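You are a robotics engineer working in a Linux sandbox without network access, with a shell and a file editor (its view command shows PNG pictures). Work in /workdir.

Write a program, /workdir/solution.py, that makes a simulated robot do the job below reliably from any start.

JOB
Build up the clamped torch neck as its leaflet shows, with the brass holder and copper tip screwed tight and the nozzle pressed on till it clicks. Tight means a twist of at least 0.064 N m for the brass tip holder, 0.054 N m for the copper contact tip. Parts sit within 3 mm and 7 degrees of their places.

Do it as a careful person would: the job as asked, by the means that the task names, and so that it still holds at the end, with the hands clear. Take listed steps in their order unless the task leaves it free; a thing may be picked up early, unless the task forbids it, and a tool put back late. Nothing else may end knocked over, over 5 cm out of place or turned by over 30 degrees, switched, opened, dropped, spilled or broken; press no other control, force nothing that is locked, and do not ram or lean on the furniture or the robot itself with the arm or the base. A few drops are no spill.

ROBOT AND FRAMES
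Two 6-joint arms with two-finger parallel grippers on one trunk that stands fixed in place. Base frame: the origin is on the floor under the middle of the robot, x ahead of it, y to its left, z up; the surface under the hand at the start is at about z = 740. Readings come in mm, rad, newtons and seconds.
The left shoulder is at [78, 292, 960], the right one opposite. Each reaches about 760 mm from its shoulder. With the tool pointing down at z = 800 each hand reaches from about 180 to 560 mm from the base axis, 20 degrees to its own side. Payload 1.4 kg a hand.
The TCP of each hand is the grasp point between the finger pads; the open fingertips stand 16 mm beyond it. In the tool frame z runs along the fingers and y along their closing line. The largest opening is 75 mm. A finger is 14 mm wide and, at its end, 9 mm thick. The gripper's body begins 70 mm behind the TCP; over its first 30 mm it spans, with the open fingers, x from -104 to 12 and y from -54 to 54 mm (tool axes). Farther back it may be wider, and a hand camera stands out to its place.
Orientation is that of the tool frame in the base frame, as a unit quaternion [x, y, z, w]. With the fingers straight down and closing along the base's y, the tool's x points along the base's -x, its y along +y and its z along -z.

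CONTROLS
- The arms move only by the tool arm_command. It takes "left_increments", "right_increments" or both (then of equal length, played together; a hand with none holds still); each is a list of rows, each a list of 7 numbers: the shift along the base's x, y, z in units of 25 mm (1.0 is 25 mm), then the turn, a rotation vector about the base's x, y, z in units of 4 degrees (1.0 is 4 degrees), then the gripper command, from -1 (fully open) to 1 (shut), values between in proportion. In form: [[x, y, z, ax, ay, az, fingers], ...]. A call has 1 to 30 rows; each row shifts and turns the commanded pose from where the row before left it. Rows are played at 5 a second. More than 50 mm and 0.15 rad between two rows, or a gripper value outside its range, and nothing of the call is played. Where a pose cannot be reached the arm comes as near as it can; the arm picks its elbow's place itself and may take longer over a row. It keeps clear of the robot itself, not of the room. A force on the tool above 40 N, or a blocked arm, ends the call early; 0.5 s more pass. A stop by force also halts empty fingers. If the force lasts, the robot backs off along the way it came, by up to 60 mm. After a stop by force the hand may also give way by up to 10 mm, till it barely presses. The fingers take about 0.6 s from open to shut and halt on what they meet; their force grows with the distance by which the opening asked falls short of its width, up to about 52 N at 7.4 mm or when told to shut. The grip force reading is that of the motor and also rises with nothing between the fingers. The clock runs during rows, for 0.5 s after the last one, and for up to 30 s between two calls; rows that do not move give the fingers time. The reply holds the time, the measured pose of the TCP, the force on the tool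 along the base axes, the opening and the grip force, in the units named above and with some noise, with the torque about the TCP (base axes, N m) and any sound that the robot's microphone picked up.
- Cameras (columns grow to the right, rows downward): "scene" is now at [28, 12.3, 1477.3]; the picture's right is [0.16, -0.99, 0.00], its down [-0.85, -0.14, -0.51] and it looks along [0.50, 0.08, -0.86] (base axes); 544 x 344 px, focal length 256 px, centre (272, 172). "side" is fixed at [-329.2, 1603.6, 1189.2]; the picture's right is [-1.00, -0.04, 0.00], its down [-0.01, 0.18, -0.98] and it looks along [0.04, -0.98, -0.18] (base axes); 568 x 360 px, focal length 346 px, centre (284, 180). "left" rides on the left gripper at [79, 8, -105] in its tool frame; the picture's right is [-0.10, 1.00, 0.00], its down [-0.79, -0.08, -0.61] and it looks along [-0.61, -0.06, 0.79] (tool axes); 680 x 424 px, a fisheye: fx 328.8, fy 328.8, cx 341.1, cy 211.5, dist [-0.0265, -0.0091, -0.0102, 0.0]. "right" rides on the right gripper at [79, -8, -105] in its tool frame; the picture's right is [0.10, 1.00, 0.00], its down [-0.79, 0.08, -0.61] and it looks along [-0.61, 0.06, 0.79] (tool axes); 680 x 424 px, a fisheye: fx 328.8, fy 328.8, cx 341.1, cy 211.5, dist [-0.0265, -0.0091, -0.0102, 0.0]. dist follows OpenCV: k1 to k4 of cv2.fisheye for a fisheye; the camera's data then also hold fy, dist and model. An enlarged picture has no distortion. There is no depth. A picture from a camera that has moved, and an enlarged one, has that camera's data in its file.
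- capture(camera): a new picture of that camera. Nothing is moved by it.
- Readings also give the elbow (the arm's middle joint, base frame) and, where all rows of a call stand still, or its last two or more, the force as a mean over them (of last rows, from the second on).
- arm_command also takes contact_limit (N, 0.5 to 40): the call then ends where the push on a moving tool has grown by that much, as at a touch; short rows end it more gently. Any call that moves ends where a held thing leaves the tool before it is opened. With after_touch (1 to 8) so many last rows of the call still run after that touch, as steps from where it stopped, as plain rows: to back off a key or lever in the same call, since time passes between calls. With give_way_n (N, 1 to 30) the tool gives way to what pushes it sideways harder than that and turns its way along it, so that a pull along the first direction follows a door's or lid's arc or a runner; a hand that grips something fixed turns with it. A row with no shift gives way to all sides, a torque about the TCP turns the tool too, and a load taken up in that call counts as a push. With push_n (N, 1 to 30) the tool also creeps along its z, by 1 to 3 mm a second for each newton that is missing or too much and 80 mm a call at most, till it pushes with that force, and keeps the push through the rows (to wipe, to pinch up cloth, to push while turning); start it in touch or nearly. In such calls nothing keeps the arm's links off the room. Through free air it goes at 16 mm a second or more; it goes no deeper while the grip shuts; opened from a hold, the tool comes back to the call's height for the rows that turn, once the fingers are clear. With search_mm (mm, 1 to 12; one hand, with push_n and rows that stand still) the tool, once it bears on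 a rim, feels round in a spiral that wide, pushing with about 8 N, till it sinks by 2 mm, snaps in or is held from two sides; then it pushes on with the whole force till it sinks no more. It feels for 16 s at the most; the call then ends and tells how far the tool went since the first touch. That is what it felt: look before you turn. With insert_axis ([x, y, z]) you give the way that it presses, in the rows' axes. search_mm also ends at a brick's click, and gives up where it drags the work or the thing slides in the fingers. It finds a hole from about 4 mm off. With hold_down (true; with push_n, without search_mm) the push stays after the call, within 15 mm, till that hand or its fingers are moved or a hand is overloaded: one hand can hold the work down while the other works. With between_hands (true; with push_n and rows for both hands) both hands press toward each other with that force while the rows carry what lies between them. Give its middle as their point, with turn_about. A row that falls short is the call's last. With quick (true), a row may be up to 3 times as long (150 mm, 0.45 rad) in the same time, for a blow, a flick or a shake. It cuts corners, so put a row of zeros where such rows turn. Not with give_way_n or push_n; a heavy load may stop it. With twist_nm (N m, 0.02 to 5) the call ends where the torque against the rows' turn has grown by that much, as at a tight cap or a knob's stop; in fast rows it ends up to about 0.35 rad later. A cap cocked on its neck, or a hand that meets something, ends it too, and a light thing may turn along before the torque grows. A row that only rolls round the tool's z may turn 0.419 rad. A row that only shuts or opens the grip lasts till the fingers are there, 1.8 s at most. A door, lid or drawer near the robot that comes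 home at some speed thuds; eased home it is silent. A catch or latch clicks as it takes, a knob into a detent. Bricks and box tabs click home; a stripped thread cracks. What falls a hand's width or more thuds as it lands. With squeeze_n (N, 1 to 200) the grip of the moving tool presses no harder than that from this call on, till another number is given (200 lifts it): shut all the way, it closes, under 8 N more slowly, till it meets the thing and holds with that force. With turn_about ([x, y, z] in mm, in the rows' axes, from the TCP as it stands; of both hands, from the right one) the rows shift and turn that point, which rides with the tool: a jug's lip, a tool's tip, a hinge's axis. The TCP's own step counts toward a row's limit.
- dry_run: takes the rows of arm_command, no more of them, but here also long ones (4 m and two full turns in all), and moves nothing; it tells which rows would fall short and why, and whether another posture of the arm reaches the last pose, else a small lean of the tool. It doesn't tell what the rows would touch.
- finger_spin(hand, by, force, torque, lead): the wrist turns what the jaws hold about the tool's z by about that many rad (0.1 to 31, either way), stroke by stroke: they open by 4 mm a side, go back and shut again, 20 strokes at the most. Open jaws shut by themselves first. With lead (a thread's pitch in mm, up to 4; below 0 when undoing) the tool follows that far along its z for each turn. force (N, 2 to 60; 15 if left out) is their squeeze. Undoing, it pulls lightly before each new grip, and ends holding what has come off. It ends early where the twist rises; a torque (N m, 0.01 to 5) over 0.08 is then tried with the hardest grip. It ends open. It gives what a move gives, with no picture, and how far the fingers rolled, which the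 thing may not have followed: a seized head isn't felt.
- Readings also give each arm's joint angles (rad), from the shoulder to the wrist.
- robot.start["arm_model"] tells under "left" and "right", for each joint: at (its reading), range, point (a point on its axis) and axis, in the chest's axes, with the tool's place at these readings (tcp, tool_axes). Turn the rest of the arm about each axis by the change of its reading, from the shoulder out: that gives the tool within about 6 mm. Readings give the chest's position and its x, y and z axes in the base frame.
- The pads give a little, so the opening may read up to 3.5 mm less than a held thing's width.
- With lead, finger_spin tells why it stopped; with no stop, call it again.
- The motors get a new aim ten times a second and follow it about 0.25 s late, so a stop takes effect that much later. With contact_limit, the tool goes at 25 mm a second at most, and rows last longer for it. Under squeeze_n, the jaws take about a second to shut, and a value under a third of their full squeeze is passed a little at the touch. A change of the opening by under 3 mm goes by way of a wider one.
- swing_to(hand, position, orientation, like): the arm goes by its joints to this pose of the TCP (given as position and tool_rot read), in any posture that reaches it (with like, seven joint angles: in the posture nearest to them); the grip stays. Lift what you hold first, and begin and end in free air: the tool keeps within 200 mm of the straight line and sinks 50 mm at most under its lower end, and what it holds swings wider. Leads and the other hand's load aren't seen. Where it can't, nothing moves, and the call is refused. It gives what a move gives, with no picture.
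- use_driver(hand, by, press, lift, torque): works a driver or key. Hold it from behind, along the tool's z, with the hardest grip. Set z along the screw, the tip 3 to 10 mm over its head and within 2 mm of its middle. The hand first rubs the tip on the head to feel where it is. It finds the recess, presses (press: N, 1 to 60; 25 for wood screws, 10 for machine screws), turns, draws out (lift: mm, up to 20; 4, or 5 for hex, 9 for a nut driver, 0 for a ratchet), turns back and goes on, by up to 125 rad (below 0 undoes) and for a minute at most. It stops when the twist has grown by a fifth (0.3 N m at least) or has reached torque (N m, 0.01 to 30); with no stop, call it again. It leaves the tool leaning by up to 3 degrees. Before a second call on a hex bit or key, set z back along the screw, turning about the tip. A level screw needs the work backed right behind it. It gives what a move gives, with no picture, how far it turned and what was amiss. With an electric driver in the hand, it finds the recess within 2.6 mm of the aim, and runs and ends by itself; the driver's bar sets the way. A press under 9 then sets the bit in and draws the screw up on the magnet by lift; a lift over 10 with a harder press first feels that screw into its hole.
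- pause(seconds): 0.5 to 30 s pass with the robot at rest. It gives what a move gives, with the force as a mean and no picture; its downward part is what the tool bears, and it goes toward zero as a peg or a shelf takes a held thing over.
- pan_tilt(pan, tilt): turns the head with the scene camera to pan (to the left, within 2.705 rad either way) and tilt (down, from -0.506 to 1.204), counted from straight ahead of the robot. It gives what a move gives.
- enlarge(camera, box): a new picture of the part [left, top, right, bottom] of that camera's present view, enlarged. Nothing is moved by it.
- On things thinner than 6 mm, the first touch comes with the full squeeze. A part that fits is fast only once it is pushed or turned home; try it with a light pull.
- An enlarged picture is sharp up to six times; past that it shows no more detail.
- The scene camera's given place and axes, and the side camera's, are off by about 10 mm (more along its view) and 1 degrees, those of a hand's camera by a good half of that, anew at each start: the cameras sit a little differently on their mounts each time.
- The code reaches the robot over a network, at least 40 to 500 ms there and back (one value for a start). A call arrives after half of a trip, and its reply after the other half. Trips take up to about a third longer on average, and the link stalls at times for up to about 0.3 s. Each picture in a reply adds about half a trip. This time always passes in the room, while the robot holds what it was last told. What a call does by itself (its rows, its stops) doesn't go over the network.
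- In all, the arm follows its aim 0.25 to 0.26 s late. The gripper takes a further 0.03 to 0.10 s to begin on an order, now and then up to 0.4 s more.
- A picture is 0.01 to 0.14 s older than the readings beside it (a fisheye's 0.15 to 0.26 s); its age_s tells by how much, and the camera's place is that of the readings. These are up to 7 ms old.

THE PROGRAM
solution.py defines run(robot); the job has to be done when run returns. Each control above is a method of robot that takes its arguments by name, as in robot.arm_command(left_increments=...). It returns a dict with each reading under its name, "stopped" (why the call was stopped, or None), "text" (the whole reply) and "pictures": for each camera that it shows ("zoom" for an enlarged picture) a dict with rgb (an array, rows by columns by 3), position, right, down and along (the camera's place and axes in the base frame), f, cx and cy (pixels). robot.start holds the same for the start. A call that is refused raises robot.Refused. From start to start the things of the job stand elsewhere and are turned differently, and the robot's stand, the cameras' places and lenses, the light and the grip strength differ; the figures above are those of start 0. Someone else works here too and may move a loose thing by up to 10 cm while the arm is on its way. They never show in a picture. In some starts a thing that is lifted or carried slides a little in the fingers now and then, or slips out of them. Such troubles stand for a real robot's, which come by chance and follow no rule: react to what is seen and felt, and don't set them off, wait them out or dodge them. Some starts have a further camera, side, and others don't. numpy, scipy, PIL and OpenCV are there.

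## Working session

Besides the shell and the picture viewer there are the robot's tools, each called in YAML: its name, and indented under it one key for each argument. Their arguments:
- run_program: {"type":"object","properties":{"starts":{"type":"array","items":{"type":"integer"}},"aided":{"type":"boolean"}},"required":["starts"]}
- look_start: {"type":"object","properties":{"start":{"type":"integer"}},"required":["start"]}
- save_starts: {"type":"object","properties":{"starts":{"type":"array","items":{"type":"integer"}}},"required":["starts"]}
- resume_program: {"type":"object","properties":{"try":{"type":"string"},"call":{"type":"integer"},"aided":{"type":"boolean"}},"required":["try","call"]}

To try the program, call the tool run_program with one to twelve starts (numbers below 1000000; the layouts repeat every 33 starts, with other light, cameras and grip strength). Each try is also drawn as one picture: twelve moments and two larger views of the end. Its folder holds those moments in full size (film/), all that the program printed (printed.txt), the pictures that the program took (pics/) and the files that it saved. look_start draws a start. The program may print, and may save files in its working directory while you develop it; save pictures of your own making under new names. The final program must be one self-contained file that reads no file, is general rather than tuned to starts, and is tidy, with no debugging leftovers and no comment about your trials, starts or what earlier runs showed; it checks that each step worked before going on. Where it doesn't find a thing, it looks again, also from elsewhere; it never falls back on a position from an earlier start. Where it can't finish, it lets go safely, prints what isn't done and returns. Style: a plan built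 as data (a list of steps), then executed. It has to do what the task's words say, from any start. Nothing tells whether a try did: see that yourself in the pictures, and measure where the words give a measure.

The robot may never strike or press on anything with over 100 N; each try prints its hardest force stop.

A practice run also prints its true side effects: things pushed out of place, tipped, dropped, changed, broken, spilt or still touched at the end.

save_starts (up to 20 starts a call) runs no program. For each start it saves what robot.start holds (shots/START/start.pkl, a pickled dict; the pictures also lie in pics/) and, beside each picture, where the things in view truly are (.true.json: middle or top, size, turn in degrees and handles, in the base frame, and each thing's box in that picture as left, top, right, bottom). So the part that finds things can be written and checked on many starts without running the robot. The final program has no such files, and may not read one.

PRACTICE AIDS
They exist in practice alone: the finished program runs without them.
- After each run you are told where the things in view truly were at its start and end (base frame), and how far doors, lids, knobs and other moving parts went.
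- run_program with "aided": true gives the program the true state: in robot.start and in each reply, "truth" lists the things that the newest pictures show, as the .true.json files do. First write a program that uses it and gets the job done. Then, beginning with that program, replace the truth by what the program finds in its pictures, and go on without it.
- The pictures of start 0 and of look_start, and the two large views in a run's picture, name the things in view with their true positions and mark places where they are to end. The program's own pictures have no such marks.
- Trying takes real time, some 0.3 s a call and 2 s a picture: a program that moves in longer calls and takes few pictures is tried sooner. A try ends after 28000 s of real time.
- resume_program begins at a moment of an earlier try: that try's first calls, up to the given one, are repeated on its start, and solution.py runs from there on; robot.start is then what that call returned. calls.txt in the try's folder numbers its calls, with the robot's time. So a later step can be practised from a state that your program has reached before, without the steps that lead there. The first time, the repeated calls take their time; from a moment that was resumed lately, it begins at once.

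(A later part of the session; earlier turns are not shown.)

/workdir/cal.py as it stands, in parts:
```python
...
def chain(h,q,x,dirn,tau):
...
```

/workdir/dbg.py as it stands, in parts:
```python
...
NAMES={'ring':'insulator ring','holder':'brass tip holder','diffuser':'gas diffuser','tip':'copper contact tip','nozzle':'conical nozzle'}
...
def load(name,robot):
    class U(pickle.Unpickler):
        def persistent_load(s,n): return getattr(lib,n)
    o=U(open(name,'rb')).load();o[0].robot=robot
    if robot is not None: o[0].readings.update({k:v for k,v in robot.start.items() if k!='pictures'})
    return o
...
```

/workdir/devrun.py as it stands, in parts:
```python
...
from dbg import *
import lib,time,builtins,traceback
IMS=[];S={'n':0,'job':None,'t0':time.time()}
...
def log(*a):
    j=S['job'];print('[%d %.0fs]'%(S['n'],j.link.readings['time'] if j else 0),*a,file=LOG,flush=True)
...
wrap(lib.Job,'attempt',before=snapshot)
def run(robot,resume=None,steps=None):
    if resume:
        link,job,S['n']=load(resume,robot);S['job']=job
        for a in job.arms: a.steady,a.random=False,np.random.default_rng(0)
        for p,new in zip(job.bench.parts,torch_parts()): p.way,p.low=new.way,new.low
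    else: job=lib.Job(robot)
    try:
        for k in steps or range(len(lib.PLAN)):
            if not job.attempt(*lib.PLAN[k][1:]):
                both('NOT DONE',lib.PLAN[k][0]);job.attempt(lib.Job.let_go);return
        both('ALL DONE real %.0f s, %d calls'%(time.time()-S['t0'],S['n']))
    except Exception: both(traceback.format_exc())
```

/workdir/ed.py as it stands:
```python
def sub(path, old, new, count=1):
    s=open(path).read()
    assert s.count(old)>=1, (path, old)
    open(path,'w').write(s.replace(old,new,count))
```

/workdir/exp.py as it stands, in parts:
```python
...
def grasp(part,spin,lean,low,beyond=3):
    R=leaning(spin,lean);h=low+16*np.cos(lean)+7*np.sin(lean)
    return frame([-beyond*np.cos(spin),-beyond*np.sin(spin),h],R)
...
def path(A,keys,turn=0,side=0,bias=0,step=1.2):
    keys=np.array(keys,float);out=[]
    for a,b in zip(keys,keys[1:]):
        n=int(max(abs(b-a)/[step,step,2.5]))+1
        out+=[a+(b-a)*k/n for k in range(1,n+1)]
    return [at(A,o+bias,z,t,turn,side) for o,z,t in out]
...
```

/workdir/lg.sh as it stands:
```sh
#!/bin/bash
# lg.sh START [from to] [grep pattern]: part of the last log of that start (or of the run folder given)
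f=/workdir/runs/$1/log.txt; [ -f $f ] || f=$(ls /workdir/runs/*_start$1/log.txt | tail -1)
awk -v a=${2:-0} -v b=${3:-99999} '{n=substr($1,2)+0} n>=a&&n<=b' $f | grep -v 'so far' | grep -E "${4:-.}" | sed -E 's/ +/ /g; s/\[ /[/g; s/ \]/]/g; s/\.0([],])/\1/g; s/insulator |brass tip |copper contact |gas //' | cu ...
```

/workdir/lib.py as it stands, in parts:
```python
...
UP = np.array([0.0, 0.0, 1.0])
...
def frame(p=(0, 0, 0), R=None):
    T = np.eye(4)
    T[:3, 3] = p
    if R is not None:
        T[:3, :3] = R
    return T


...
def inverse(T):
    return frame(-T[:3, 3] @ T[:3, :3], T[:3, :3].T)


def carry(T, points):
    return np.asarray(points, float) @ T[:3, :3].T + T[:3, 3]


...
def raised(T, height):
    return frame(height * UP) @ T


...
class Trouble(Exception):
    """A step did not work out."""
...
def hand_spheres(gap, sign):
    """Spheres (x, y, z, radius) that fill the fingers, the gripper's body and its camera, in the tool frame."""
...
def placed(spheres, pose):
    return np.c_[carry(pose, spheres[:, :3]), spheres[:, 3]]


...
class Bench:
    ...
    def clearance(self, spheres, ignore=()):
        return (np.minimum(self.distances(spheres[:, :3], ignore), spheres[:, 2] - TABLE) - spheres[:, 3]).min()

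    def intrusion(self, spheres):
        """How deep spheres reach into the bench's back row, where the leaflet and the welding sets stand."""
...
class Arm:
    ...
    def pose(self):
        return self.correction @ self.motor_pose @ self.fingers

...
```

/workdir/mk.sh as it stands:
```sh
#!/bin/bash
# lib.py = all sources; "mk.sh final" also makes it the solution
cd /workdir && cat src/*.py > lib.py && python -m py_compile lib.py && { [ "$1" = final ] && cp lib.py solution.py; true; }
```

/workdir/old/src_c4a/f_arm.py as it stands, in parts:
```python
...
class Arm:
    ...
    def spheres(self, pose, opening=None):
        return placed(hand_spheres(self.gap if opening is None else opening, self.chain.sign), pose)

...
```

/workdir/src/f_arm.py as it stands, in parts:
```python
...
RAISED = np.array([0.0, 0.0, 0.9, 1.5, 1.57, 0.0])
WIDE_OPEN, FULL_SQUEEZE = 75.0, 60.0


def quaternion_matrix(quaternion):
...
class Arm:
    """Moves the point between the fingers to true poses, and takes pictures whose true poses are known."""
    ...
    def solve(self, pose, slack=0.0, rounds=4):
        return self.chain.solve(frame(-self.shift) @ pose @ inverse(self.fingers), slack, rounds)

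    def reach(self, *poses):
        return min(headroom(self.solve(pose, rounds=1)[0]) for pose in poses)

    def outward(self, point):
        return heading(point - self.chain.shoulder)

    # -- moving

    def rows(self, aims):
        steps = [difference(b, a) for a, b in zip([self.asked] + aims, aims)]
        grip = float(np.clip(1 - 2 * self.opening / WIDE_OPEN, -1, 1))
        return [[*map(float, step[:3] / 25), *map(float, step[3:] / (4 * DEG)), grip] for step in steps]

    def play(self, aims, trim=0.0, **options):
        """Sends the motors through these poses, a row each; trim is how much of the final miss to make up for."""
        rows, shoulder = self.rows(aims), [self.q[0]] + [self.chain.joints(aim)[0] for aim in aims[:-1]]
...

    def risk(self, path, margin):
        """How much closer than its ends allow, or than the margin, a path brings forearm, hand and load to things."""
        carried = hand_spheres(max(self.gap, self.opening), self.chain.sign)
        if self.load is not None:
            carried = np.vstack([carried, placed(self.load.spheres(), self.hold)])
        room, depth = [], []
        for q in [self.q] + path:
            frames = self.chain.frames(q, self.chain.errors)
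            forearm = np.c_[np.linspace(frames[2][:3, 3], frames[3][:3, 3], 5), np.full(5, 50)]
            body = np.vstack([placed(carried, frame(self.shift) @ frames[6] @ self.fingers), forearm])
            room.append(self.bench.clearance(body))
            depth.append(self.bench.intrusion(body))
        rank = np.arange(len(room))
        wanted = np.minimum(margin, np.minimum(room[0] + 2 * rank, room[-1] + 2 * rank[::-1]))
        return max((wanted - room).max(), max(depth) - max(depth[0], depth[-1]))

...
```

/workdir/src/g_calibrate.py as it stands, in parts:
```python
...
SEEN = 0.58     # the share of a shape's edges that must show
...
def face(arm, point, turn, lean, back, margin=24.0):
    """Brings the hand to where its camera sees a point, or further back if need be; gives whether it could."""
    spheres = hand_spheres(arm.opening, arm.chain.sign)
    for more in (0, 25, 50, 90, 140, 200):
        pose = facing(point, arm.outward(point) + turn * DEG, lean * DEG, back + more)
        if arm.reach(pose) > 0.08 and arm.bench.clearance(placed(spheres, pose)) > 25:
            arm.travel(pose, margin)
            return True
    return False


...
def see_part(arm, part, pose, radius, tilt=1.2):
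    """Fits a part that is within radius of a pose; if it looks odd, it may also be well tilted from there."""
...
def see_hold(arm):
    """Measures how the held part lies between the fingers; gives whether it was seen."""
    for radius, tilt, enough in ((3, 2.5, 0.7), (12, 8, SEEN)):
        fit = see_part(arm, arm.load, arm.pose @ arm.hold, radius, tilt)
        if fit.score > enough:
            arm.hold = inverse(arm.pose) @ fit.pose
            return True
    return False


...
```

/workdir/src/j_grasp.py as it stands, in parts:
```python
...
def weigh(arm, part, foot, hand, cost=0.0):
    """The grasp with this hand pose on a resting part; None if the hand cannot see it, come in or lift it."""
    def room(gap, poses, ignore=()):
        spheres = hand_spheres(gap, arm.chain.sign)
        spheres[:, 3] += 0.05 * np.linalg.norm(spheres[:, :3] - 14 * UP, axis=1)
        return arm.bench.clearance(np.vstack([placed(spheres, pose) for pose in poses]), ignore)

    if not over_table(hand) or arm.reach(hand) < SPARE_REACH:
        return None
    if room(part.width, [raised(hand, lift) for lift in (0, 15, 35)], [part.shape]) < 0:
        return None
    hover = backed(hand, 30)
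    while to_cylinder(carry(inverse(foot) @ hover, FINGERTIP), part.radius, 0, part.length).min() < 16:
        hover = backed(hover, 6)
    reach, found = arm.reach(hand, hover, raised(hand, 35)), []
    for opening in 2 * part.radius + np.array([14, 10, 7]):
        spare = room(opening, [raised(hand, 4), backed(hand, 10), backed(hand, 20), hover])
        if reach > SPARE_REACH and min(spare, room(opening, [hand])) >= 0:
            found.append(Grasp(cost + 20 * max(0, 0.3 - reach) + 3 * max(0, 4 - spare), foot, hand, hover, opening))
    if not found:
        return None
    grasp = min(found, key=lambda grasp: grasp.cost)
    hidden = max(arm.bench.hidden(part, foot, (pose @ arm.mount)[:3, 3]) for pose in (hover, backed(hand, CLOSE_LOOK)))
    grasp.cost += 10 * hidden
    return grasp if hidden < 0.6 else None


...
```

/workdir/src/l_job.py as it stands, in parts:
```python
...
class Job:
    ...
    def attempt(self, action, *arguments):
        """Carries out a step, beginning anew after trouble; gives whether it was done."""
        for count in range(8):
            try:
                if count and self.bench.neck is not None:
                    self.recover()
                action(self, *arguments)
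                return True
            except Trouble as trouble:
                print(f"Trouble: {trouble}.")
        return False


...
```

View /workdir/v/a.png

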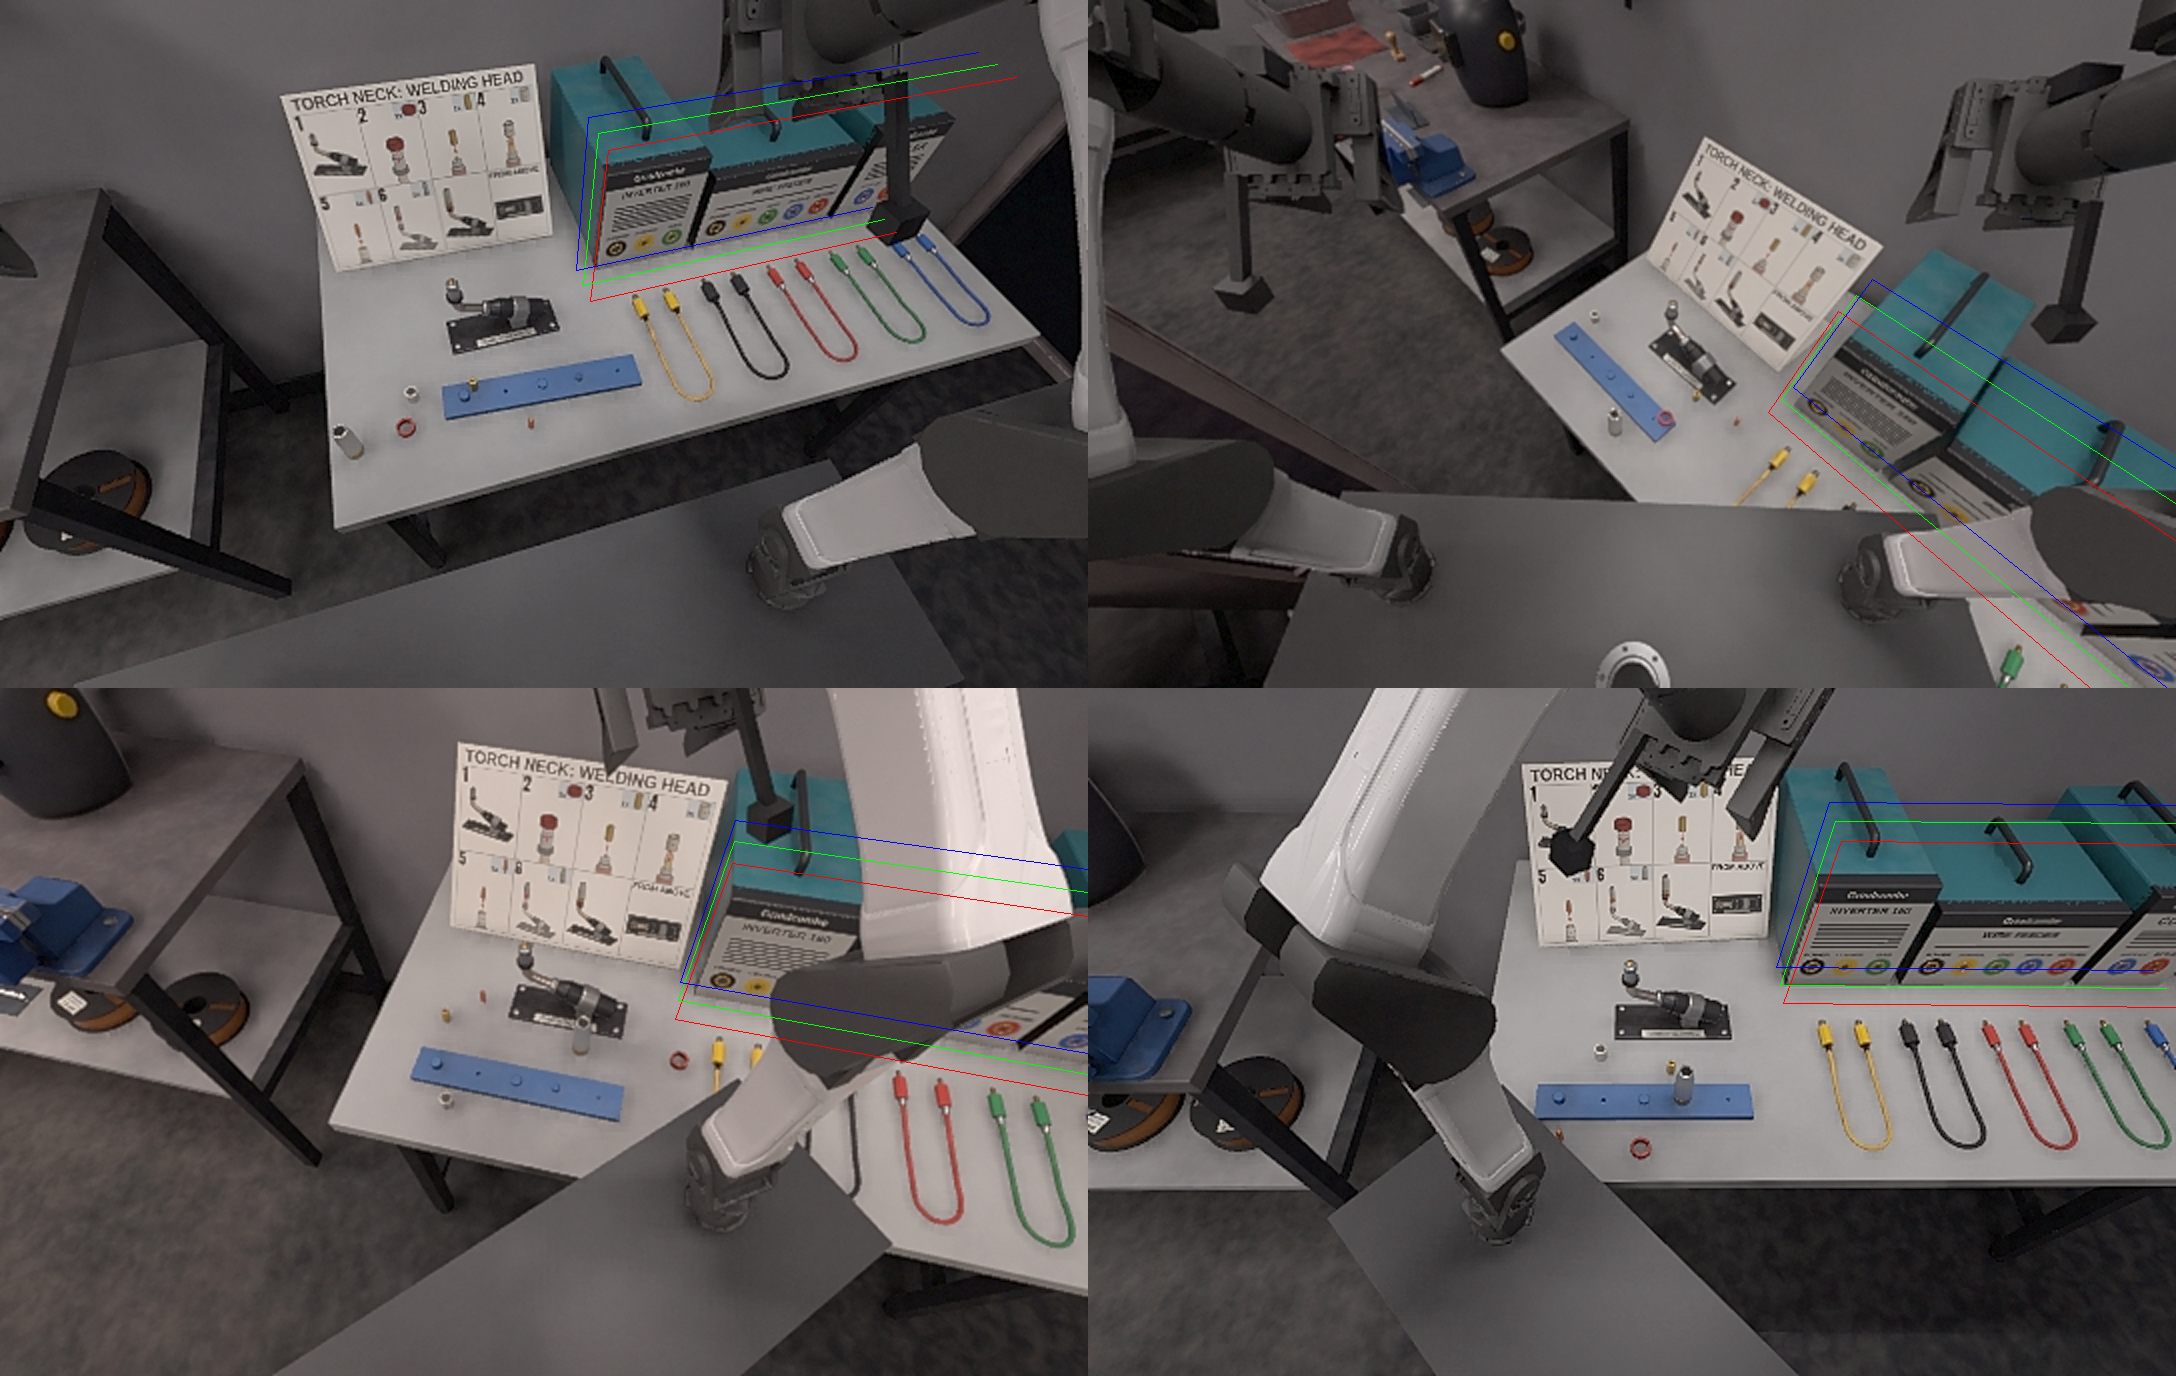

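```bash
cd /workdir
python - <<'E'
from ed import sub
sub('src/f_arm.py','''    def risk(self, path, margin):
        """How much closer than its ends allow, or than the margin, a path brings forearm, hand and load to things."""
        carried = hand_spheres(max(self.gap, self.opening), self.chain.sign)
        if self.load is not None:
            carried = np.vstack([carried, placed(self.load.spheres(), self.hold)])
        room, depth = [], []
        for q in [self.q] + path:
            frames = self.chain.frames(q, self.chain.errors)
            forearm = np.c_[np.linspace(frames[2][:3, 3], frames[3][:3, 3], 5), np.full(5, 50)]
            body = np.vstack([placed(carried, frame(self.shift) @ frames[6] @ self.fingers), forearm])
            room.append(self.bench.clearance(body))
''','''    def risk(self, path, margin):
        """How much closer than its ends allow, or than the margin, a path brings forearm, hand and load to things."""
        carried = hand_spheres(max(self.gap, self.opening), self.chain.sign)
        if self.load is not None:
            carried = np.vstack([carried, placed(self.load.spheres(), self.hold)])
        room, depth = [], []
        for q in [self.q] + path:
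            body = np.vstack(self.spheres(q, carried))
            room.append(self.bench.clearance(body))
''')
sub('src/f_arm.py','''    # -- moving
''','''    def spheres(self, q, carried):
        """Spheres that fill the forearm at these joint angles, and where those that ride on the hand are then."""
        frames = self.chain.frames(q, self.chain.errors)
        return (np.c_[np.linspace(frames[2][:3, 3], frames[3][:3, 3], 5), np.full(5, 50)],
                placed(carried, frame(self.shift) @ frames[6] @ self.fingers))

    def crowding(self, pose):
        """By how much the arm, with its hand at a pose, is too near the back row or its forearm too near anything."""
        forearm, hand = self.spheres(self.solve(pose, rounds=1)[0], hand_spheres(30, self.chain.sign))
        return max(self.bench.intrusion(np.vstack([forearm, hand])), 20 - self.bench.clearance(forearm))

    # -- moving
''')
sub('src/f_arm.py','WIDE_OPEN, FULL_SQUEEZE = 75.0, 60.0\n','WIDE_OPEN, FULL_SQUEEZE = 75.0, 60.0\nCROWDED = 12.0      # how much of its margins an arm may use up\n')
sub('src/g_calibrate.py','''        if arm.reach(pose) > 0.08 and arm.bench.clearance(placed(spheres, pose)) > 25:
''','''        if arm.reach(pose) > 0.08 and arm.bench.clearance(placed(spheres, pose)) > 25 and arm.crowding(pose) < CROWDED:
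''')
sub('src/j_grasp.py','''    grasp.cost += 10 * hidden
    return grasp if hidden < 0.6 else None
''','''    crowding = max(arm.crowding(pose) for pose in (hand, hover, raised(hand, 35)))
    grasp.cost += 10 * hidden + crowding / 3
    return grasp if hidden < 0.6 and crowding < CROWDED else None
''')
E
./mk.sh; cat t10.py; time python t10.py 2>&1 | cut -c1-200 | tail -40
```

```text
from dbg import *
import time,sys
class L: pass
B=load('benches.pkl',None)[1]
start=pickle.load(open('shots/0/start.pkl','rb'))
class R: pass
R.start=start
def desc(arm,g,part):
    h=inverse(g.foot)@g.hand;lean=np.degrees(np.arctan2(-h[2,0],-h[2,2]));tips=carry(h,FINGERTIP)
    return f"{arm.side[0]} c{g.cost:.0f} l{lean:.0f} lo{tips[:,2].min():.0f} o{g.opening-2*part.radius:.0f} p{purchase(part,h):.0f}"
for n,b in B.items():
    if sys.argv[1:] and str(n) not in sys.argv[1:]: continue
    link=Link(R);arms=[Arm(link,s,b) for s in('left','right')];arms.sort(key=lambda a:np.linalg.norm(b.top-a.chain.shoulder));arms[0].calibrated=True
    print(n,arms[0].side[0],'D%.0f'%np.hypot(*(b.top-arms[0].chain.shoulder)[:2]),end=' ');t=time.time()
    for k in (0,2,4,1,3):
        p=b.parts[k];p.pose=p.about(p.middle(p.pose),p.level(p.pose[:3,:3]));m=p.middle(p.pose);m[2]=b.floor(m,p.pose[:3,:3])+p.depth(p.pose[:3,:3]);p.pose=p.about(m,p.pose[:3,:3])
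        try:
            arm,g,place=plan_fetch(arms,p,arms);print('|',desc(arm,g,p),'' if place is None else 'RELAY %s'%show(place.foot),end=' ')
        except Trouble as e: print('|',e,end=' ')
        p.pose=raised(b.neck,p.seat);p.mounted=True
    print('%.1fs'%(time.time()-t))
0 r D564 | r c1 l45 lo1 o14 p8  | r c0 l45 lo9 o14 p11  | r c0 l45 lo4 o14 p14  | r c0 l45 lo11 o14 p10  | r c1 l45 lo16 o14 p29  5.5s
1 l D544 | l c2 l45 lo2 o14 p7  | l c0 l45 lo9 o14 p11  | l c0 l45 lo4 o14 p14  | l c0 l45 lo11 o14 p10  | l c1 l45 lo16 o14 p29  6.1s
2 l D554 | l c1 l45 lo1 o14 p8  | l c0 l45 lo9 o14 p11  | l c1 l45 lo4 o14 p14  | l c0 l45 lo11 o14 p10  | l c1 l45 lo16 o14 p29  5.1s
3 r D567 | r c1 l45 lo1 o14 p8  | r c5 l45 lo16 o14 p7  | r c0 l45 lo4 o14 p14  | r c0 l45 lo11 o14 p10  | r c2 l45 lo16 o14 p29  11.1s
5 l D516 | l c1 l45 lo1 o14 p8  | l c0 l45 lo9 o14 p11  | l c0 l45 lo4 o14 p14  | l c0 l45 lo11 o14 p10  | l c1 l45 lo16 o14 p29  4.1s
6 l D546 | l c6 l68 lo1 o14 p8  | l c0 l45 lo9 o14 p11  | l c2 l38 lo7 o14 p11  | l c0 l45 lo11 o14 p10  | l c1 l45 lo16 o14 p29  7.0s
8 r D519 | r c17 l60 lo1 o7 p7  | r c4 l45 lo12 o14 p8  | r c5 l60 lo4 o14 p13  | r c0 l45 lo11 o14 p10  | r c1 l45 lo16 o14 p29  9.1s
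9 r D527 | r c2 l45 lo2 o14 p7  | r c0 l45 lo9 o14 p11  | r c4 l45 lo4 o14 p14  | r c0 l45 lo11 o14 p10  | r c1 l45 lo16 o14 p29  6.1s
10 l D521 | l c1 l45 lo1 o14 p8  | l c0 l45 lo9 o14 p11  | l c0 l45 lo4 o14 p14  | l c0 l45 lo11 o14 p10  | l c1 l45 lo16 o14 p29  5.1s
11 r D578 | l c2 l45 lo1 o14 p8  | r c0 l45 lo9 o14 p11  | r c0 l45 lo4 o14 p14  | r c5 l52 lo14 o14 p10  | r c1 l45 lo16 o14 p29  5.4s
12 r D513 | r c5 l38 lo1 o14 p8  | r c5 l90 lo9 o14 p13 RELAY [ 314.02 -160.5   746.  ] z[57.3  0. ] yaw 132.2 | r c3 l45 lo11 o14 p10  | r c0 l45 lo11 o14 p10  | r c1 l45 lo16 o14 p29  11.8s
13 r D428 | r c2 l38 lo1 o14 p8  | r c0 l45 lo9 o14 p11  | r c0 l45 lo4 o14 p14  | r c2 l45 lo14 o14 p7  | r c1 l45 lo16 o14 p29  4.4s
14 r D587 | l c4 l45 lo1 o14 p8  | r c0 l45 lo9 o14 p11  | r c0 l45 lo4 o14 p14  | r c3 l45 lo11 o14 p10  | r c1 l45 lo16 o14 p29  7.5s
15 l D498 | l c1 l45 lo1 o14 p8  | l c0 l45 lo9 o14 p11  | l c0 l45 lo4 o14 p14  | l c0 l45 lo11 o14 p10  | l c1 l45 lo16 o14 p29  7.0s
16 l D377 | l c4 l30 lo1 o14 p8  | l c0 l45 lo9 o14 p11  | l c0 l45 lo4 o14 p14  | l c2 l-30 lo11 o14 p10 RELAY [312.58 459.25 740.  ] z[0. 0.] yaw 105.0 | l c1 l45 lo16 o14 p29  15.0s
17 l D571 | l c6 l45 lo1 o14 p8  | l c1 l38 lo9 o14 p11  | l c1 l45 lo5 o14 p13  | l c0 l45 lo11 o14 p10  | l c1 l45 lo16 o14 p29  7.5s
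18 l D500 | l c1 l45 lo1 o14 p8  | l c9 l68 lo9 o14 p12  | l c0 l45 lo4 o14 p14  | l c0 l45 lo11 o14 p10  | l c1 l45 lo16 o14 p29  5.6s
19 r D573 | r c1 l45 lo1 o14 p8  | r c2 l38 lo12 o14 p8  | r c0 l45 lo4 o14 p14  | r c0 l45 lo11 o14 p10  | r c1 l45 lo16 o14 p29  6.2s
real	2m10.260s
user	2m8.372s
sys	0m0.093s
```

```bash
cd /workdir; cat > solution.py <<'E'
import sys; sys.path.insert(0,'/workdir')
import devrun
def run(robot): devrun.run(robot,resume='/workdir/runs/036_start12/step4.pkl',steps=[4])
E
```

```text
(no output)
```

resume_program:
  try: "036_start12"
  call: 234
  aided: true

```text
start 12: the program ran to its end; ended at 1160 s after 414 calls; force stops 0; side effects: none; picture: runs/042_start12/film.png
truly, at the start (base frame, mm): insulator ring middle [578.0, 41.0, 746.0], turned -51.0 degrees; gas diffuser middle [465.0, -35.0, 752.0], turned -115.0 degrees; brass tip holder middle [336.0, -61.0, 746.0], turned -132.0 degrees; copper contact tip middle [418.0, 0.0, 757.0], turned -154.0 degrees; conical nozzle middle [313.0, 69.0, 778.0], turned -87.0 degrees; yellow control lead middle [168.0, -196.0, 745.0]; blue peg board middle [375.0, 37.0, 753.0], turned -136.0 degrees; yellow plug middle [271.0, -257.0, 749.0], turned -135.0 degrees; yellow plug middle [229.0, -299.0, 749.0], turned -135.0 degrees; black plug middle [176.0, -352.0, 751.0], turned -135.0 degrees; leaflet middle [617.0, -199.0, 873.0], turned -140.0 degrees
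truly, at the end (base frame, mm): insulator ring middle [517.0, -57.0, 861.0], turned -76.0 degrees; gas diffuser middle [465.0, -35.0, 752.0], turned -115.0 degrees; brass tip holder middle [517.0, -57.0, 896.0], turned -152.0 degrees; copper contact tip middle [418.0, 0.0, 757.0], turned -154.0 degrees; conical nozzle middle [313.0, 69.0, 778.0], turned -87.0 degrees; leaflet middle [617.0, -199.0, 873.0], turned -140.0 degrees; blue peg board middle [375.0, 37.0, 753.0], turned -136.0 degrees; yellow plug middle [271.0, -257.0, 749.0], turned -135.0 degrees; yellow plug middle [229.0, -299.0, 749.0], turned -135.0 degrees; yellow control lead middle [168.0, -196.0, 745.0]
Trouble: the brass tip holder is upside down.
Trouble: the brass tip holder lies badly in the fingers.
ALL DONE real 584 s, 648 calls
```

```bash
cd /workdir; ./lg.sh 042_start12 0 9999 'plan|Trouble|holder|shut|!!|foot|wrench' | cut -c1-190 | head -90
```

```text
[237 470s] wrench lean 45
[242 477s] see holder on [0.5 -1.86 -0.55 0.31 -0.15 4.76] 0.93 306 | rel [-1.23 -0.6 0.63] gap 25.8 ([517, -57, 896], 113, 180, [883, 909])
[302 563s] see holder on [-1.1 -0.41 0.15 0.07 0.3 26.52] 0.91 306 | rel [-1.1 -0.41 0.26] gap 26.6 ([517, -58, 896], 19, 180, [883, 909])
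[362 648s] see holder on [-0.67 0.06 0.23 0.04 0.26 1.28] 0.91 306 | rel [-0.67 0.06 0.32] gap 26.0 None
[363 650s] Trouble: the holder is upside down.
[365 654s] plan holder r c2 l-112 lo6 o14 p13 [504.08 -67.19 904.69] z[52.24 -9.66] yaw 169.5 RELAY [268.51 -133.01 746.] z[-0. -57.3] yaw 180.0
[369 688s] see holder loose [-1.82 -1.06 -1.79 0.3 -0.17 0.24] 0.88 199 | rel [-1.82 -1.06 24.41] gap 27.7 None
[369 688s] plan holder r c2 l-112 lo6 o14 p13 [504.07 -67.24 904.69] z[52.28 -9.43] yaw 169.8 RELAY [268.51 -133.01 746.] z[-0. -57.3] yaw 180.0
[373 707s] see holder loose [0.12 -0.2 -0.1 0.2 0.09 0.09] 0.88 205 | rel [0.12 -0.2 26.11] gap 27.7 None
[376 713s] shut gap 11.0 53.7 miss [0.59 0.24 0.21] F [1. 0.1 0.]
[377 715s] foot [-0.09 -0.68 58.68 -0.04 -0.11] miss [0.23 -0.62 -2.54] F [0.1 -0.9 -0.8]
[379 716s] see holder held [-0.7 0.03 -0.23 -0.05 -0.07 0.49] 0.96 209 | rel [-0.47 -0.61 58.45] gap 11.0 ([517, -58, 927], -99, 180, [914, 941])
[383 722s] see holder held [-0.61 -0.44 -0.46 0.08 -1.13 0.47] 0.70 209 | rel [-246.2 -64.47 -99.16] gap 11.0 ([275, -137, 783], 0, 91, [776, 790])
[397 741s] plan holder r c11 l76 lo9 o14 p14 [268.35 -152.68 758.53] z[0.69 13.86] yaw 90.2 None
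[402 751s] see holder loose [-3.49 -1.15 1.83 0.25 -22.15 -1.12] 0.71 306 | rel [-251.36 -64.7 -135.17] gap 27.8 ([270, -136, 746], -1, 90, [737, 755])
[402 751s] plan holder r c27 l-60 lo7 o7 p6 [270.04 -151.98 759.] z[-5.65 28.76] yaw -95.1 RELAY [355.66 -120.24 746.] z[-40.51 40.51] yaw 45.0
[407 769s] see holder loose [1.58 -0.57 -0.08 -0.96 -7.92 0.05] 0.86 306 | rel [-246.06 -64.12 -137.14] gap 20.9 ([270, -136, 746], -1, 90, [737, 755])
[407 769s] plan holder r c27 l76 lo9 o14 p14 [268.21 -152.67 758.49] z[1.02 13.84] yaw 89.1 None
[412 785s] see holder loose [-1.58 0.64 -0.86 0.63 1.59 0.02] 0.79 306 | rel [-249.21 -62.92 -137.9] gap 28.0 ([270, -136, 746], -1, 90, [737, 755])
[412 785s] plan holder r c15 l76 lo9 o14 p14 [268.56 -152.68 758.47] z[-0.53 13.87] yaw 88.8 None
[416 790s] see holder loose [0.02 -0.09 0.31 0.59 0.21 -0.18] 0.83 306 | rel [-247.62 -63.65 -136.75] gap 28.0 ([270, -136, 746], -1, 90, [737, 755])
[420 796s] shut gap 12.6 53.5 miss [0.59 0.21 0.44] F [0.7 -0.2 0.7]
[423 799s] see holder held [-0.22 -0.43 -0.1 0.64 -0.54 0.38] 0.67 239 | rel [-247.53 -64.47 -102.41] gap 12.6 ([270, -137, 780], -1, 90, [771, 789])
[424 799s] see holder held [-0.18 -2.2 -5.83 1.01 5.86 0.] 0.73 239 | rel [-247.38 -66.14 -108.04] gap 12.6 ([270, -137, 780], -1, 90, [771, 789])
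[424 799s] Trouble: the holder lies badly in the fingers.
[429 814s] see holder held [-1.45 1.86 4.51 6.65 -0.98 0.84] 0.76 237 | rel [-260.43 -73.46 -97.57] gap 12.6 ([272, -131, 784], 91, 88, [776, 792])
[443 834s] plan holder l c14 l-75 lo5 o7 p10 [269.89 -147.53 758.98] z[-14.83 6.43] yaw 1.8 RELAY [255.51 -146.01 746.] z[57.3 0.] yaw -90.0
[451 856s] see holder loose [1.19 1.02 1.29 22.85 0.25 0.08] 0.87 306 | rel [-259.68 -75.53 -135.71] gap 20.7 ([273, -137, 746], 90, 90, [737, 755])
[451 856s] plan holder l c11 l-75 lo5 o14 p10 [269.89 -145.9 759.01] z[-14.83 -0.51] yaw -0.0 RELAY [255.51 -146.01 746.] z[57.3 0.] yaw -90.0
[455 863s] see holder loose [-1.19 -0.8 -1.55 0.5 0.09 -0.27] 0.95 306 | rel [-262.06 -77.38 -138.61] gap 27.7 ([273, -137, 746], 90, 90, [737, 755])
[458 868s] shut gap 12.5 54.3 miss [-0.7 0.62 -1.13] F [2.2 -1.2 0.2]
[461 871s] see holder held [-0.03 -0.37 1.2 0.63 0.31 0.39] 0.84 240 | rel [-260.85 -76.45 -102.1] gap 12.5 ([273, -137, 781], 91, 90, [772, 790])
[465 874s] see holder held [0.12 -0.32 0.41 0.01 -0.01 0.] 0.86 240 | rel [-259.57 -76.52 -101.3] gap 12.5 ([274, -137, 782], 91, 90, [773, 791])
[483 895s] plan holder r c11 l76 lo9 o14 p14 [275.17 -146.27 758.53] z[-13.86 1.12] yaw -179.7 None
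[491 914s] see holder loose [-1.02 -5.76 0.82 -1.93 -0.1 -0.99] 0.88 306 | rel [-261.89 -82.31 -136.18] gap 27.4 ([272, -140, 746], -65, 90, [740, 752])
[491 914s] plan holder r c11 l76 lo9 o14 p14 [275.17 -145.96 758.47] z[-13.87 -0.51] yaw 178.8 None
[495 918s] see holder loose [-0.35 -0.05 0.55 0.13 -0.07 0.02] 0.68 306 | rel [-261.22 -76.37 -136.51] gap 27.4 ([272, -140, 746], -65, 90, [740, 752])
[498 926s] shut gap 12.9 54.3 miss [0.07 -0.47 -0.24] F [-0.8 -0.4 0.6]
[501 929s] see holder held [0.16 -0.1 0.44 0.4 0.98 -0.23] 0.80 242 | rel [-260.27 -75.8 -102.4] gap 12.9 ([273, -141, 780], -135, 90, [774, 786])
[506 937s] see holder held [0.06 -0.04 -0.03 -0.05 0.04 0.03] 0.88 242 | rel [-0.88 0.23 29.03] gap 12.9 ([518, -56, 925], -152, 0, [912, 938])
[507 940s] foot [-1.2 0.14 16.13 0.41 -0.18] miss [-0.99 -0.39 0.22] F [-0.4 0.6 0.8]
[510 941s] see holder held [-0.06 -0.03 -0.02 -0.04 -0.02 0.] 0.93 242 | rel [-3.04 -2.75 14.85] gap 12.9 ([519, -57, 912], -152, 0, [899, 925])
[511 944s] foot [0.15 -0.15 16.22 0.14 0.18] miss [0.21 0.01 -0.61] F [-1.2 -1.3 2.2]
[512 945s] foot [-2.08 -0.53 14.37 -0.06 0.06] miss [1.04 -0.06 -0.49] F [0.4 -0.2 0.6]
[515 946s] see holder held [0.02 0. 0.01 -0.03 -0.02 0.] 0.93 242 | rel [0.8 0.43 14.69] gap 12.9 ([520, -55, 911], -152, 0, [898, 924])
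[516 950s] foot [-3.23 -0.52 10.87 -0.19 0.09] miss [-0.04 -0.56 -0.02] F [2.4 1.5 -0.7]
[517 953s] foot [-2.24 0.34 1.69 0.05 0.01] miss [-2.15 -0.67 -0.14] F [-17.5 -9.7 9.5]
[518 954s] foot [-2.34 0.76 2.52 -0.11 0.05] miss [-2.46 -0.4 -0.5] F [-12.8 -7. 5.5]
[520 955s] see holder held [-0.15 -0.1 0. -0.12 0.41 -0.4] 0.91 216 | rel [-2.58 -0.48 2.52] gap 12.9 ([517, -57, 899], -152, 0, [886, 912])
[525 961s] see holder on [-4.82 -2.75 -0.89 -0.01 0.08 -0.25] 0.94 293 | rel [-4.82 -2.75 2.11] gap 27.8 ([517, -57, 899], -152, 0, [886, 912])
[531 969s] see holder on [-1.17 -0.67 0.43 0.26 -0.55 0.52] 0.91 306 | rel [-1.17 -0.67 3.43] gap 27.8 ([517, -57, 899], -152, 0, [886, 912])
[531 969s] wrench lean 45
[536 973s] see holder on [-1.08 -0.69 0.49 0.03 -0.31 -0.12] 0.87 306 | rel [-1.08 -0.69 3.62] gap 26.2 ([517, -57, 899], -152, 0, [886, 912])
[588 1076s] see holder on [-0.81 -0.1 -1.79 -0.13 0.37 1.66] 0.93 252 | rel [-0.81 -0.1 1.36] gap 25.6 ([517, -57, 897], -151, 0, [884, 910])
[638 1146s] see holder on [-0.68 -0.84 -0.8 -0.08 0. -1.5] 0.88 306 | rel [-0.68 -0.84 0.41] gap 26.2 ([517, -57, 896], -152, 0, [883, 909])
[646 1156s] see holder on [-0.54 -0.72 0.15 -0.13 0.05 0.18] 0.89 306 | rel [-0.54 -0.72 0.38] gap 26.3 ([517, -57, 896], -152, 0, [883, 909])
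```

```bash
cd /workdir
python - <<'E'
from ed import sub
sub('src/g_calibrate.py','''    for radius, tilt, enough in ((3, 2.5, 0.7), (12, 8, SEEN)):
        fit = see_part(arm, arm.load, arm.pose @ arm.hold, radius, tilt)
        if fit.score > enough:
            arm.hold = inverse(arm.pose) @ fit.pose
            return True
    return False
''','''    fit = see_part(arm, arm.load, arm.pose @ arm.hold, 3, 2.5)
    if fit.score < 0.7:
        other = see_part(arm, arm.load, arm.pose @ arm.hold, 12, 8)
        fit = other if other.score > fit.score + 0.1 or fit.score < SEEN else fit
    if fit.score >= SEEN:
        arm.hold = inverse(arm.pose) @ fit.pose
    return fit.score >= SEEN
''')
sub('src/l_job.py','''            except Trouble as trouble:
                print(f"Trouble: {trouble}.")
''','''            except (Trouble, ArithmeticError, LookupError, ValueError, cv2.error) as trouble:
                print(f"Trouble: {trouble}.")
''')
sub('devrun.py','''def run(robot,resume=None,steps=None):
''','''_play=lib.Arm.play
def play(arm,aims,*a,**k):
    if arm.load is not None and arm.load.name in S.get('drop',[]) and len(aims)>9:
        S['drop'].remove(arm.load.name);rng=np.random.default_rng(int(arm.link.readings['time']*10))
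        _play(arm,aims[:rng.integers(1,len(aims)-2)]);o=arm.opening;arm.opening=arm.gap+6
        log('DROP',arm.load.name,carry(inverse(arm.bench.neck),arm.pose[:3,3])+143*UP)
        _play(arm,[arm.asked]*4);arm.opening=o;_play(arm,[arm.asked]*4)
        raise Trouble('test drop')
    return _play(arm,aims,*a,**k)
lib.Arm.play=play
def shown(*a):
    if sys.exc_info()[0] not in (None,Trouble): log(traceback.format_exc())
    (log if str(a[0]).startswith('Done') or 'test drop' in a[0] else both)(*a)
lib.print=shown
def run(robot,resume=None,steps=None,drop=()):
    S['drop']=[NAMES[n].replace('conical ','') for n in drop]
''')
sub('devrun.py','import lib,time,','import sys,lib,time,')
E
./mk.sh; cat > solution.py <<'E'
import sys; sys.path.insert(0,'/workdir')
import devrun
def run(robot): devrun.run(robot,drop=['ring','holder','diffuser','tip','nozzle'])
E
```

```text
(no output)
```

run_program:
  starts: [1,2,5,10,15,42]
  aided: true

```text
start 1: the program ran to its end; ended at 228 s after 170 calls; force stops 0; side effects: none; picture: runs/043_start1/film.png
truly, at the start (base frame, mm): insulator ring middle [404.0, 42.0, 758.0], turned -78.0 degrees; gas diffuser middle [493.0, 102.0, 752.0], turned -126.0 degrees; brass tip holder middle [356.0, 111.0, 753.0], turned 148.0 degrees; copper contact tip middle [354.0, -200.0, 757.0], turned -112.0 degrees; conical nozzle middle [385.0, 270.0, 778.0], turned 110.0 degrees; yellow control lead middle [407.0, -270.0, 745.0]; black power lead middle [408.0, -405.0, 746.0]; yellow plug middle [523.0, -300.0, 749.0], turned -90.0 degrees; yellow plug middle [523.0, -240.0, 749.0], turned -90.0 degrees; black plug middle [523.0, -375.0, 751.0], turned -90.0 degrees; black plug middle [523.0, -435.0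, 751.0], turned -90.0 degrees; red plug middle [523.0, -510.0, 748.0], turned -90.0 degrees; blue peg board middle [427.0, 70.0, 753.0], turned -88.0 degrees
truly, at the end (base frame, mm): insulator ring middle [556.0, 75.0, 861.0], turned -147.0 degrees; gas diffuser middle [480.0, 126.0, 750.0], turned -87.0 degrees; brass tip holder middle [511.0, 53.0, 746.0], turned -172.0 degrees; copper contact tip middle [354.0, -200.0, 757.0], turned -112.0 degrees; conical nozzle middle [385.0, 270.0, 778.0], turned 110.0 degrees
Trouble: no grip has been found for the brass tip holder.
Trouble: no grip has been found for the brass tip holder.
Trouble: no grip has been found for the brass tip holder.
Trouble: no grip has been found for the brass tip holder.
Trouble: no grip has been found for the brass tip holder.
Trouble: no grip has been found for the brass tip holder.
Trouble: no grip has been found for the brass tip holder.
NOT DONE set the brass tip holder on the stud

start 2: the program ran to its end; ended at 122 s after 90 calls; force stops 0; side effects: none; picture: runs/043_start2/film.png
truly, at the start (base frame, mm): insulator ring middle [322.0, 7.0, 746.0], turned 49.0 degrees; gas diffuser middle [448.0, -128.0, 752.0], turned -61.0 degrees; brass tip holder middle [483.0, -89.0, 753.0], turned -92.0 degrees; copper contact tip middle [322.0, 208.0, 757.0], turned 84.0 degrees; conical nozzle middle [470.0, 28.0, 778.0], turned 122.0 degrees; blue peg board middle [404.0, 39.0, 753.0], turned -90.0 degrees; black power lead middle [408.0, -405.0, 746.0]; yellow control lead middle [407.0, -270.0, 745.0]; black plug middle [523.0, -435.0, 751.0], turned -90.0 degrees; red plug middle [523.0, -510.0, 748.0], turned -90.0 degrees; black plug middle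 [523.0, -375.0, 751.0], turned -90.0 degrees; yellow plug middle [523.0, -300.0, 749.0], turned -90.0 degrees; yellow plug middle [523.0, -240.0, 749.0], turned -90.0 degrees
truly, at the end (base frame, mm): insulator ring middle [502.0, 46.0, 746.0], turned 93.0 degrees; gas diffuser middle [448.0, -128.0, 752.0], turned -61.0 degrees; brass tip holder middle [483.0, -89.0, 753.0], turned -92.0 degrees; copper contact tip middle [322.0, 208.0, 757.0], turned 84.0 degrees; conical nozzle middle [470.0, 28.0, 778.0], turned 122.0 degrees
Trouble: no grip has been found for the insulator ring.
Trouble: no grip has been found for the insulator ring.
Trouble: no grip has been found for the insulator ring.
Trouble: no grip has been found for the insulator ring.
Trouble: no grip has been found for the insulator ring.
Trouble: no grip has been found for the insulator ring.
Trouble: no grip has been found for the insulator ring.
NOT DONE slide the insulator ring over the neck

start 5: the program ran to its end; ended at 718 s after 471 calls; force stops 0; side effects: none; picture: runs/043_start5/film.png
truly, at the start (base frame, mm): insulator ring middle [492.0, 225.0, 746.0], turned -125.0 degrees; gas diffuser middle [492.0, 44.0, 752.0], turned 151.0 degrees; brass tip holder middle [462.0, 100.0, 753.0], turned -180.0 degrees; copper contact tip middle [441.0, -86.0, 757.0], turned 150.0 degrees; conical nozzle middle [319.0, 116.0, 778.0], turned 14.0 degrees; blue peg board middle [406.0, 155.0, 753.0], turned -90.0 degrees; yellow control lead middle [407.0, -170.0, 745.0]; yellow plug middle [523.0, -140.0, 749.0], turned -90.0 degrees; black power lead middle [408.0, -305.0, 746.0]; yellow plug middle [523.0, -200.0, 749.0], turned -90.0 degrees; black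 plug middle [523.0, -275.0, 751.0], turned -90.0 degrees
truly, at the end (base frame, mm): insulator ring middle [557.0, 175.0, 861.0], turned -144.0 degrees; gas diffuser middle [488.0, 29.0, 750.0], turned 73.0 degrees; brass tip holder middle [556.0, 175.0, 896.0], turned -28.0 degrees; copper contact tip middle [441.0, -86.0, 757.0], turned 150.0 degrees; conical nozzle middle [319.0, 116.0, 778.0], turned 14.0 degrees
Trouble: the insulator ring is not where it was.
Trouble: the left arm stopped short: stopped in row 3 (left hand): the held thing left the tool; the commanded pose is now the measured one.
Trouble: the brass tip holder is not between the fingers.
Trouble: no grip has been found for the gas diffuser.
Trouble: no grip has been found for the gas diffuser.
Trouble: no grip has been found for the gas diffuser.
Trouble: no grip has been found for the gas diffuser.
Trouble: no grip has been found for the gas diffuser.
Trouble: no grip has been found for the gas diffuser.
Trouble: no grip has been found for the gas diffuser.
NOT DONE slide the gas diffuser over the holder

start 10: the program ran to its end; ended at 272 s after 170 calls; force stops 0; side effects: none; picture: runs/043_start10/film.png
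truly, at the start (base frame, mm): insulator ring middle [384.0, 208.0, 746.0], turned 117.0 degrees; gas diffuser middle [427.0, -144.0, 752.0], turned 61.0 degrees; brass tip holder middle [446.0, 76.0, 753.0], turned -21.0 degrees; copper contact tip middle [283.0, -128.0, 757.0], turned -67.0 degrees; conical nozzle middle [362.0, -200.0, 778.0], turned 62.0 degrees; blue peg board middle [356.0, 5.0, 753.0], turned -90.0 degrees; yellow control lead middle [357.0, -320.0, 745.0]; yellow plug middle [473.0, -290.0, 749.0], turned -90.0 degrees; yellow plug middle [473.0, -350.0, 749.0], turned -90.0 degrees; black power lead middle [358.0, -455.0, 746.0]; black plug middle [473.0, -425.0, 751.0], turned -90.0 degrees
truly, at the end (base frame, mm): insulator ring middle [506.0, 24.0, 861.0], turned 173.0 degrees; gas diffuser middle [427.0, -144.0, 752.0], turned 61.0 degrees; brass tip holder middle [493.0, -11.0, 754.0], turned 39.0 degrees; copper contact tip middle [283.0, -128.0, 757.0], turned -67.0 degrees; conical nozzle middle [362.0, -200.0, 778.0], turned 62.0 degrees
Trouble: no grip has been found for the brass tip holder.
Trouble: no grip has been found for the brass tip holder.
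Trouble: no grip has been found for the brass tip holder.
Trouble: no grip has been found for the brass tip holder.
Trouble: no grip has been found for the brass tip holder.
Trouble: no grip has been found for the brass tip holder.
Trouble: no grip has been found for the brass tip holder.
NOT DONE set the brass tip holder on the stud

start 15: the program ran to its end; ended at 718 s after 437 calls; force stops 0; side effects: none; picture: runs/043_start15/film.png
truly, at the start (base frame, mm): insulator ring middle [273.0, -4.0, 746.0], turned 17.0 degrees; gas diffuser middle [443.0, 19.0, 752.0], turned -135.0 degrees; brass tip holder middle [343.0, 18.0, 765.0], turned 85.0 degrees; copper contact tip middle [492.0, 142.0, 757.0], turned -119.0 degrees; conical nozzle middle [409.0, 127.0, 778.0], turned 17.0 degrees; yellow control lead middle [357.0, -270.0, 745.0]; yellow plug middle [473.0, -300.0, 749.0], turned -90.0 degrees; yellow plug middle [473.0, -240.0, 749.0], turned -90.0 degrees; black plug middle [473.0, -375.0, 751.0], turned -90.0 degrees; black power lead middle [358.0, -405.0, 746.0]; black plug middle [473.0, -435.0, 751.0], turned -90.0 degrees; red plug middle [473.0, -510.0, 748.0], turned -90.0 degrees; blue peg board middle [346.0, 60.0, 753.0], turned -87.0 degrees; leaflet middle [675.0, 62.0, 873.0], turned -83.0 degrees
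truly, at the end (base frame, mm): insulator ring middle [506.0, 74.0, 861.0], turned 138.0 degrees; gas diffuser middle [506.0, 75.0, 895.0], turned 167.0 degrees; brass tip holder middle [506.0, 75.0, 896.0], turned 2.0 degrees; copper contact tip middle [500.0, 138.0, 745.0], turned -165.0 degrees; conical nozzle middle [409.0, 127.0, 778.0], turned 17.0 degrees
Trouble: no grip has been found for the copper contact tip.
Trouble: no grip has been found for the copper contact tip.
Trouble: no grip has been found for the copper contact tip.
Trouble: no grip has been found for the copper contact tip.
Trouble: no grip has been found for the copper contact tip.
Trouble: no grip has been found for the copper contact tip.
Trouble: no grip has been found for the copper contact tip.
NOT DONE set the copper contact tip in the holder

start 42: the program ran to its end; ended at 276 s after 115 calls; force stops 0; side effects: th ring on the floor; picture: runs/043_start42/film.png
truly, at the start (base frame, mm): insulator ring middle [339.0, -51.0, 758.0], turned 114.0 degrees; gas diffuser middle [577.0, 103.0, 752.0], turned -148.0 degrees; brass tip holder middle [390.0, -112.0, 753.0], turned 21.0 degrees; copper contact tip middle [337.0, -186.0, 757.0], turned -94.0 degrees; conical nozzle middle [319.0, 43.0, 778.0], turned -48.0 degrees; yellow plug middle [271.0, -257.0, 749.0], turned -135.0 degrees; yellow control lead middle [168.0, -196.0, 745.0]; yellow plug middle [229.0, -299.0, 749.0], turned -135.0 degrees; black plug middle [176.0, -352.0, 751.0], turned -135.0 degrees; black power lead middle [73.0, -292.0, 746.0]; black plug middle [133.0, -395.0, 751.0], turned -135.0 degrees; blue peg board middle [430.0, 58.0, 753.0], turned -136.0 degrees;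 leaflet middle [676.0, -219.0, 873.0], turned -139.0 degrees
truly, at the end (base frame, mm): insulator ring middle [1367.0, 596.0, 15.0], turned 3.0 degrees; gas diffuser middle [577.0, 103.0, 752.0], turned -148.0 degrees; brass tip holder middle [390.0, -112.0, 753.0], turned 21.0 degrees; copper contact tip middle [337.0, -186.0, 757.0], turned -94.0 degrees; conical nozzle middle [319.0, 43.0, 778.0], turned -48.0 degrees
Trouble: no grip has been found for the insulator ring.
Trouble: no grip has been found for the insulator ring.
Trouble: no grip has been found for the insulator ring.
Trouble: no grip has been found for the insulator ring.
Trouble: no grip has been found for the insulator ring.
Trouble: no grip has been found for the insulator ring.
Trouble: no grip has been found for the insulator ring.
NOT DONE slide the insulator ring over the neck
```

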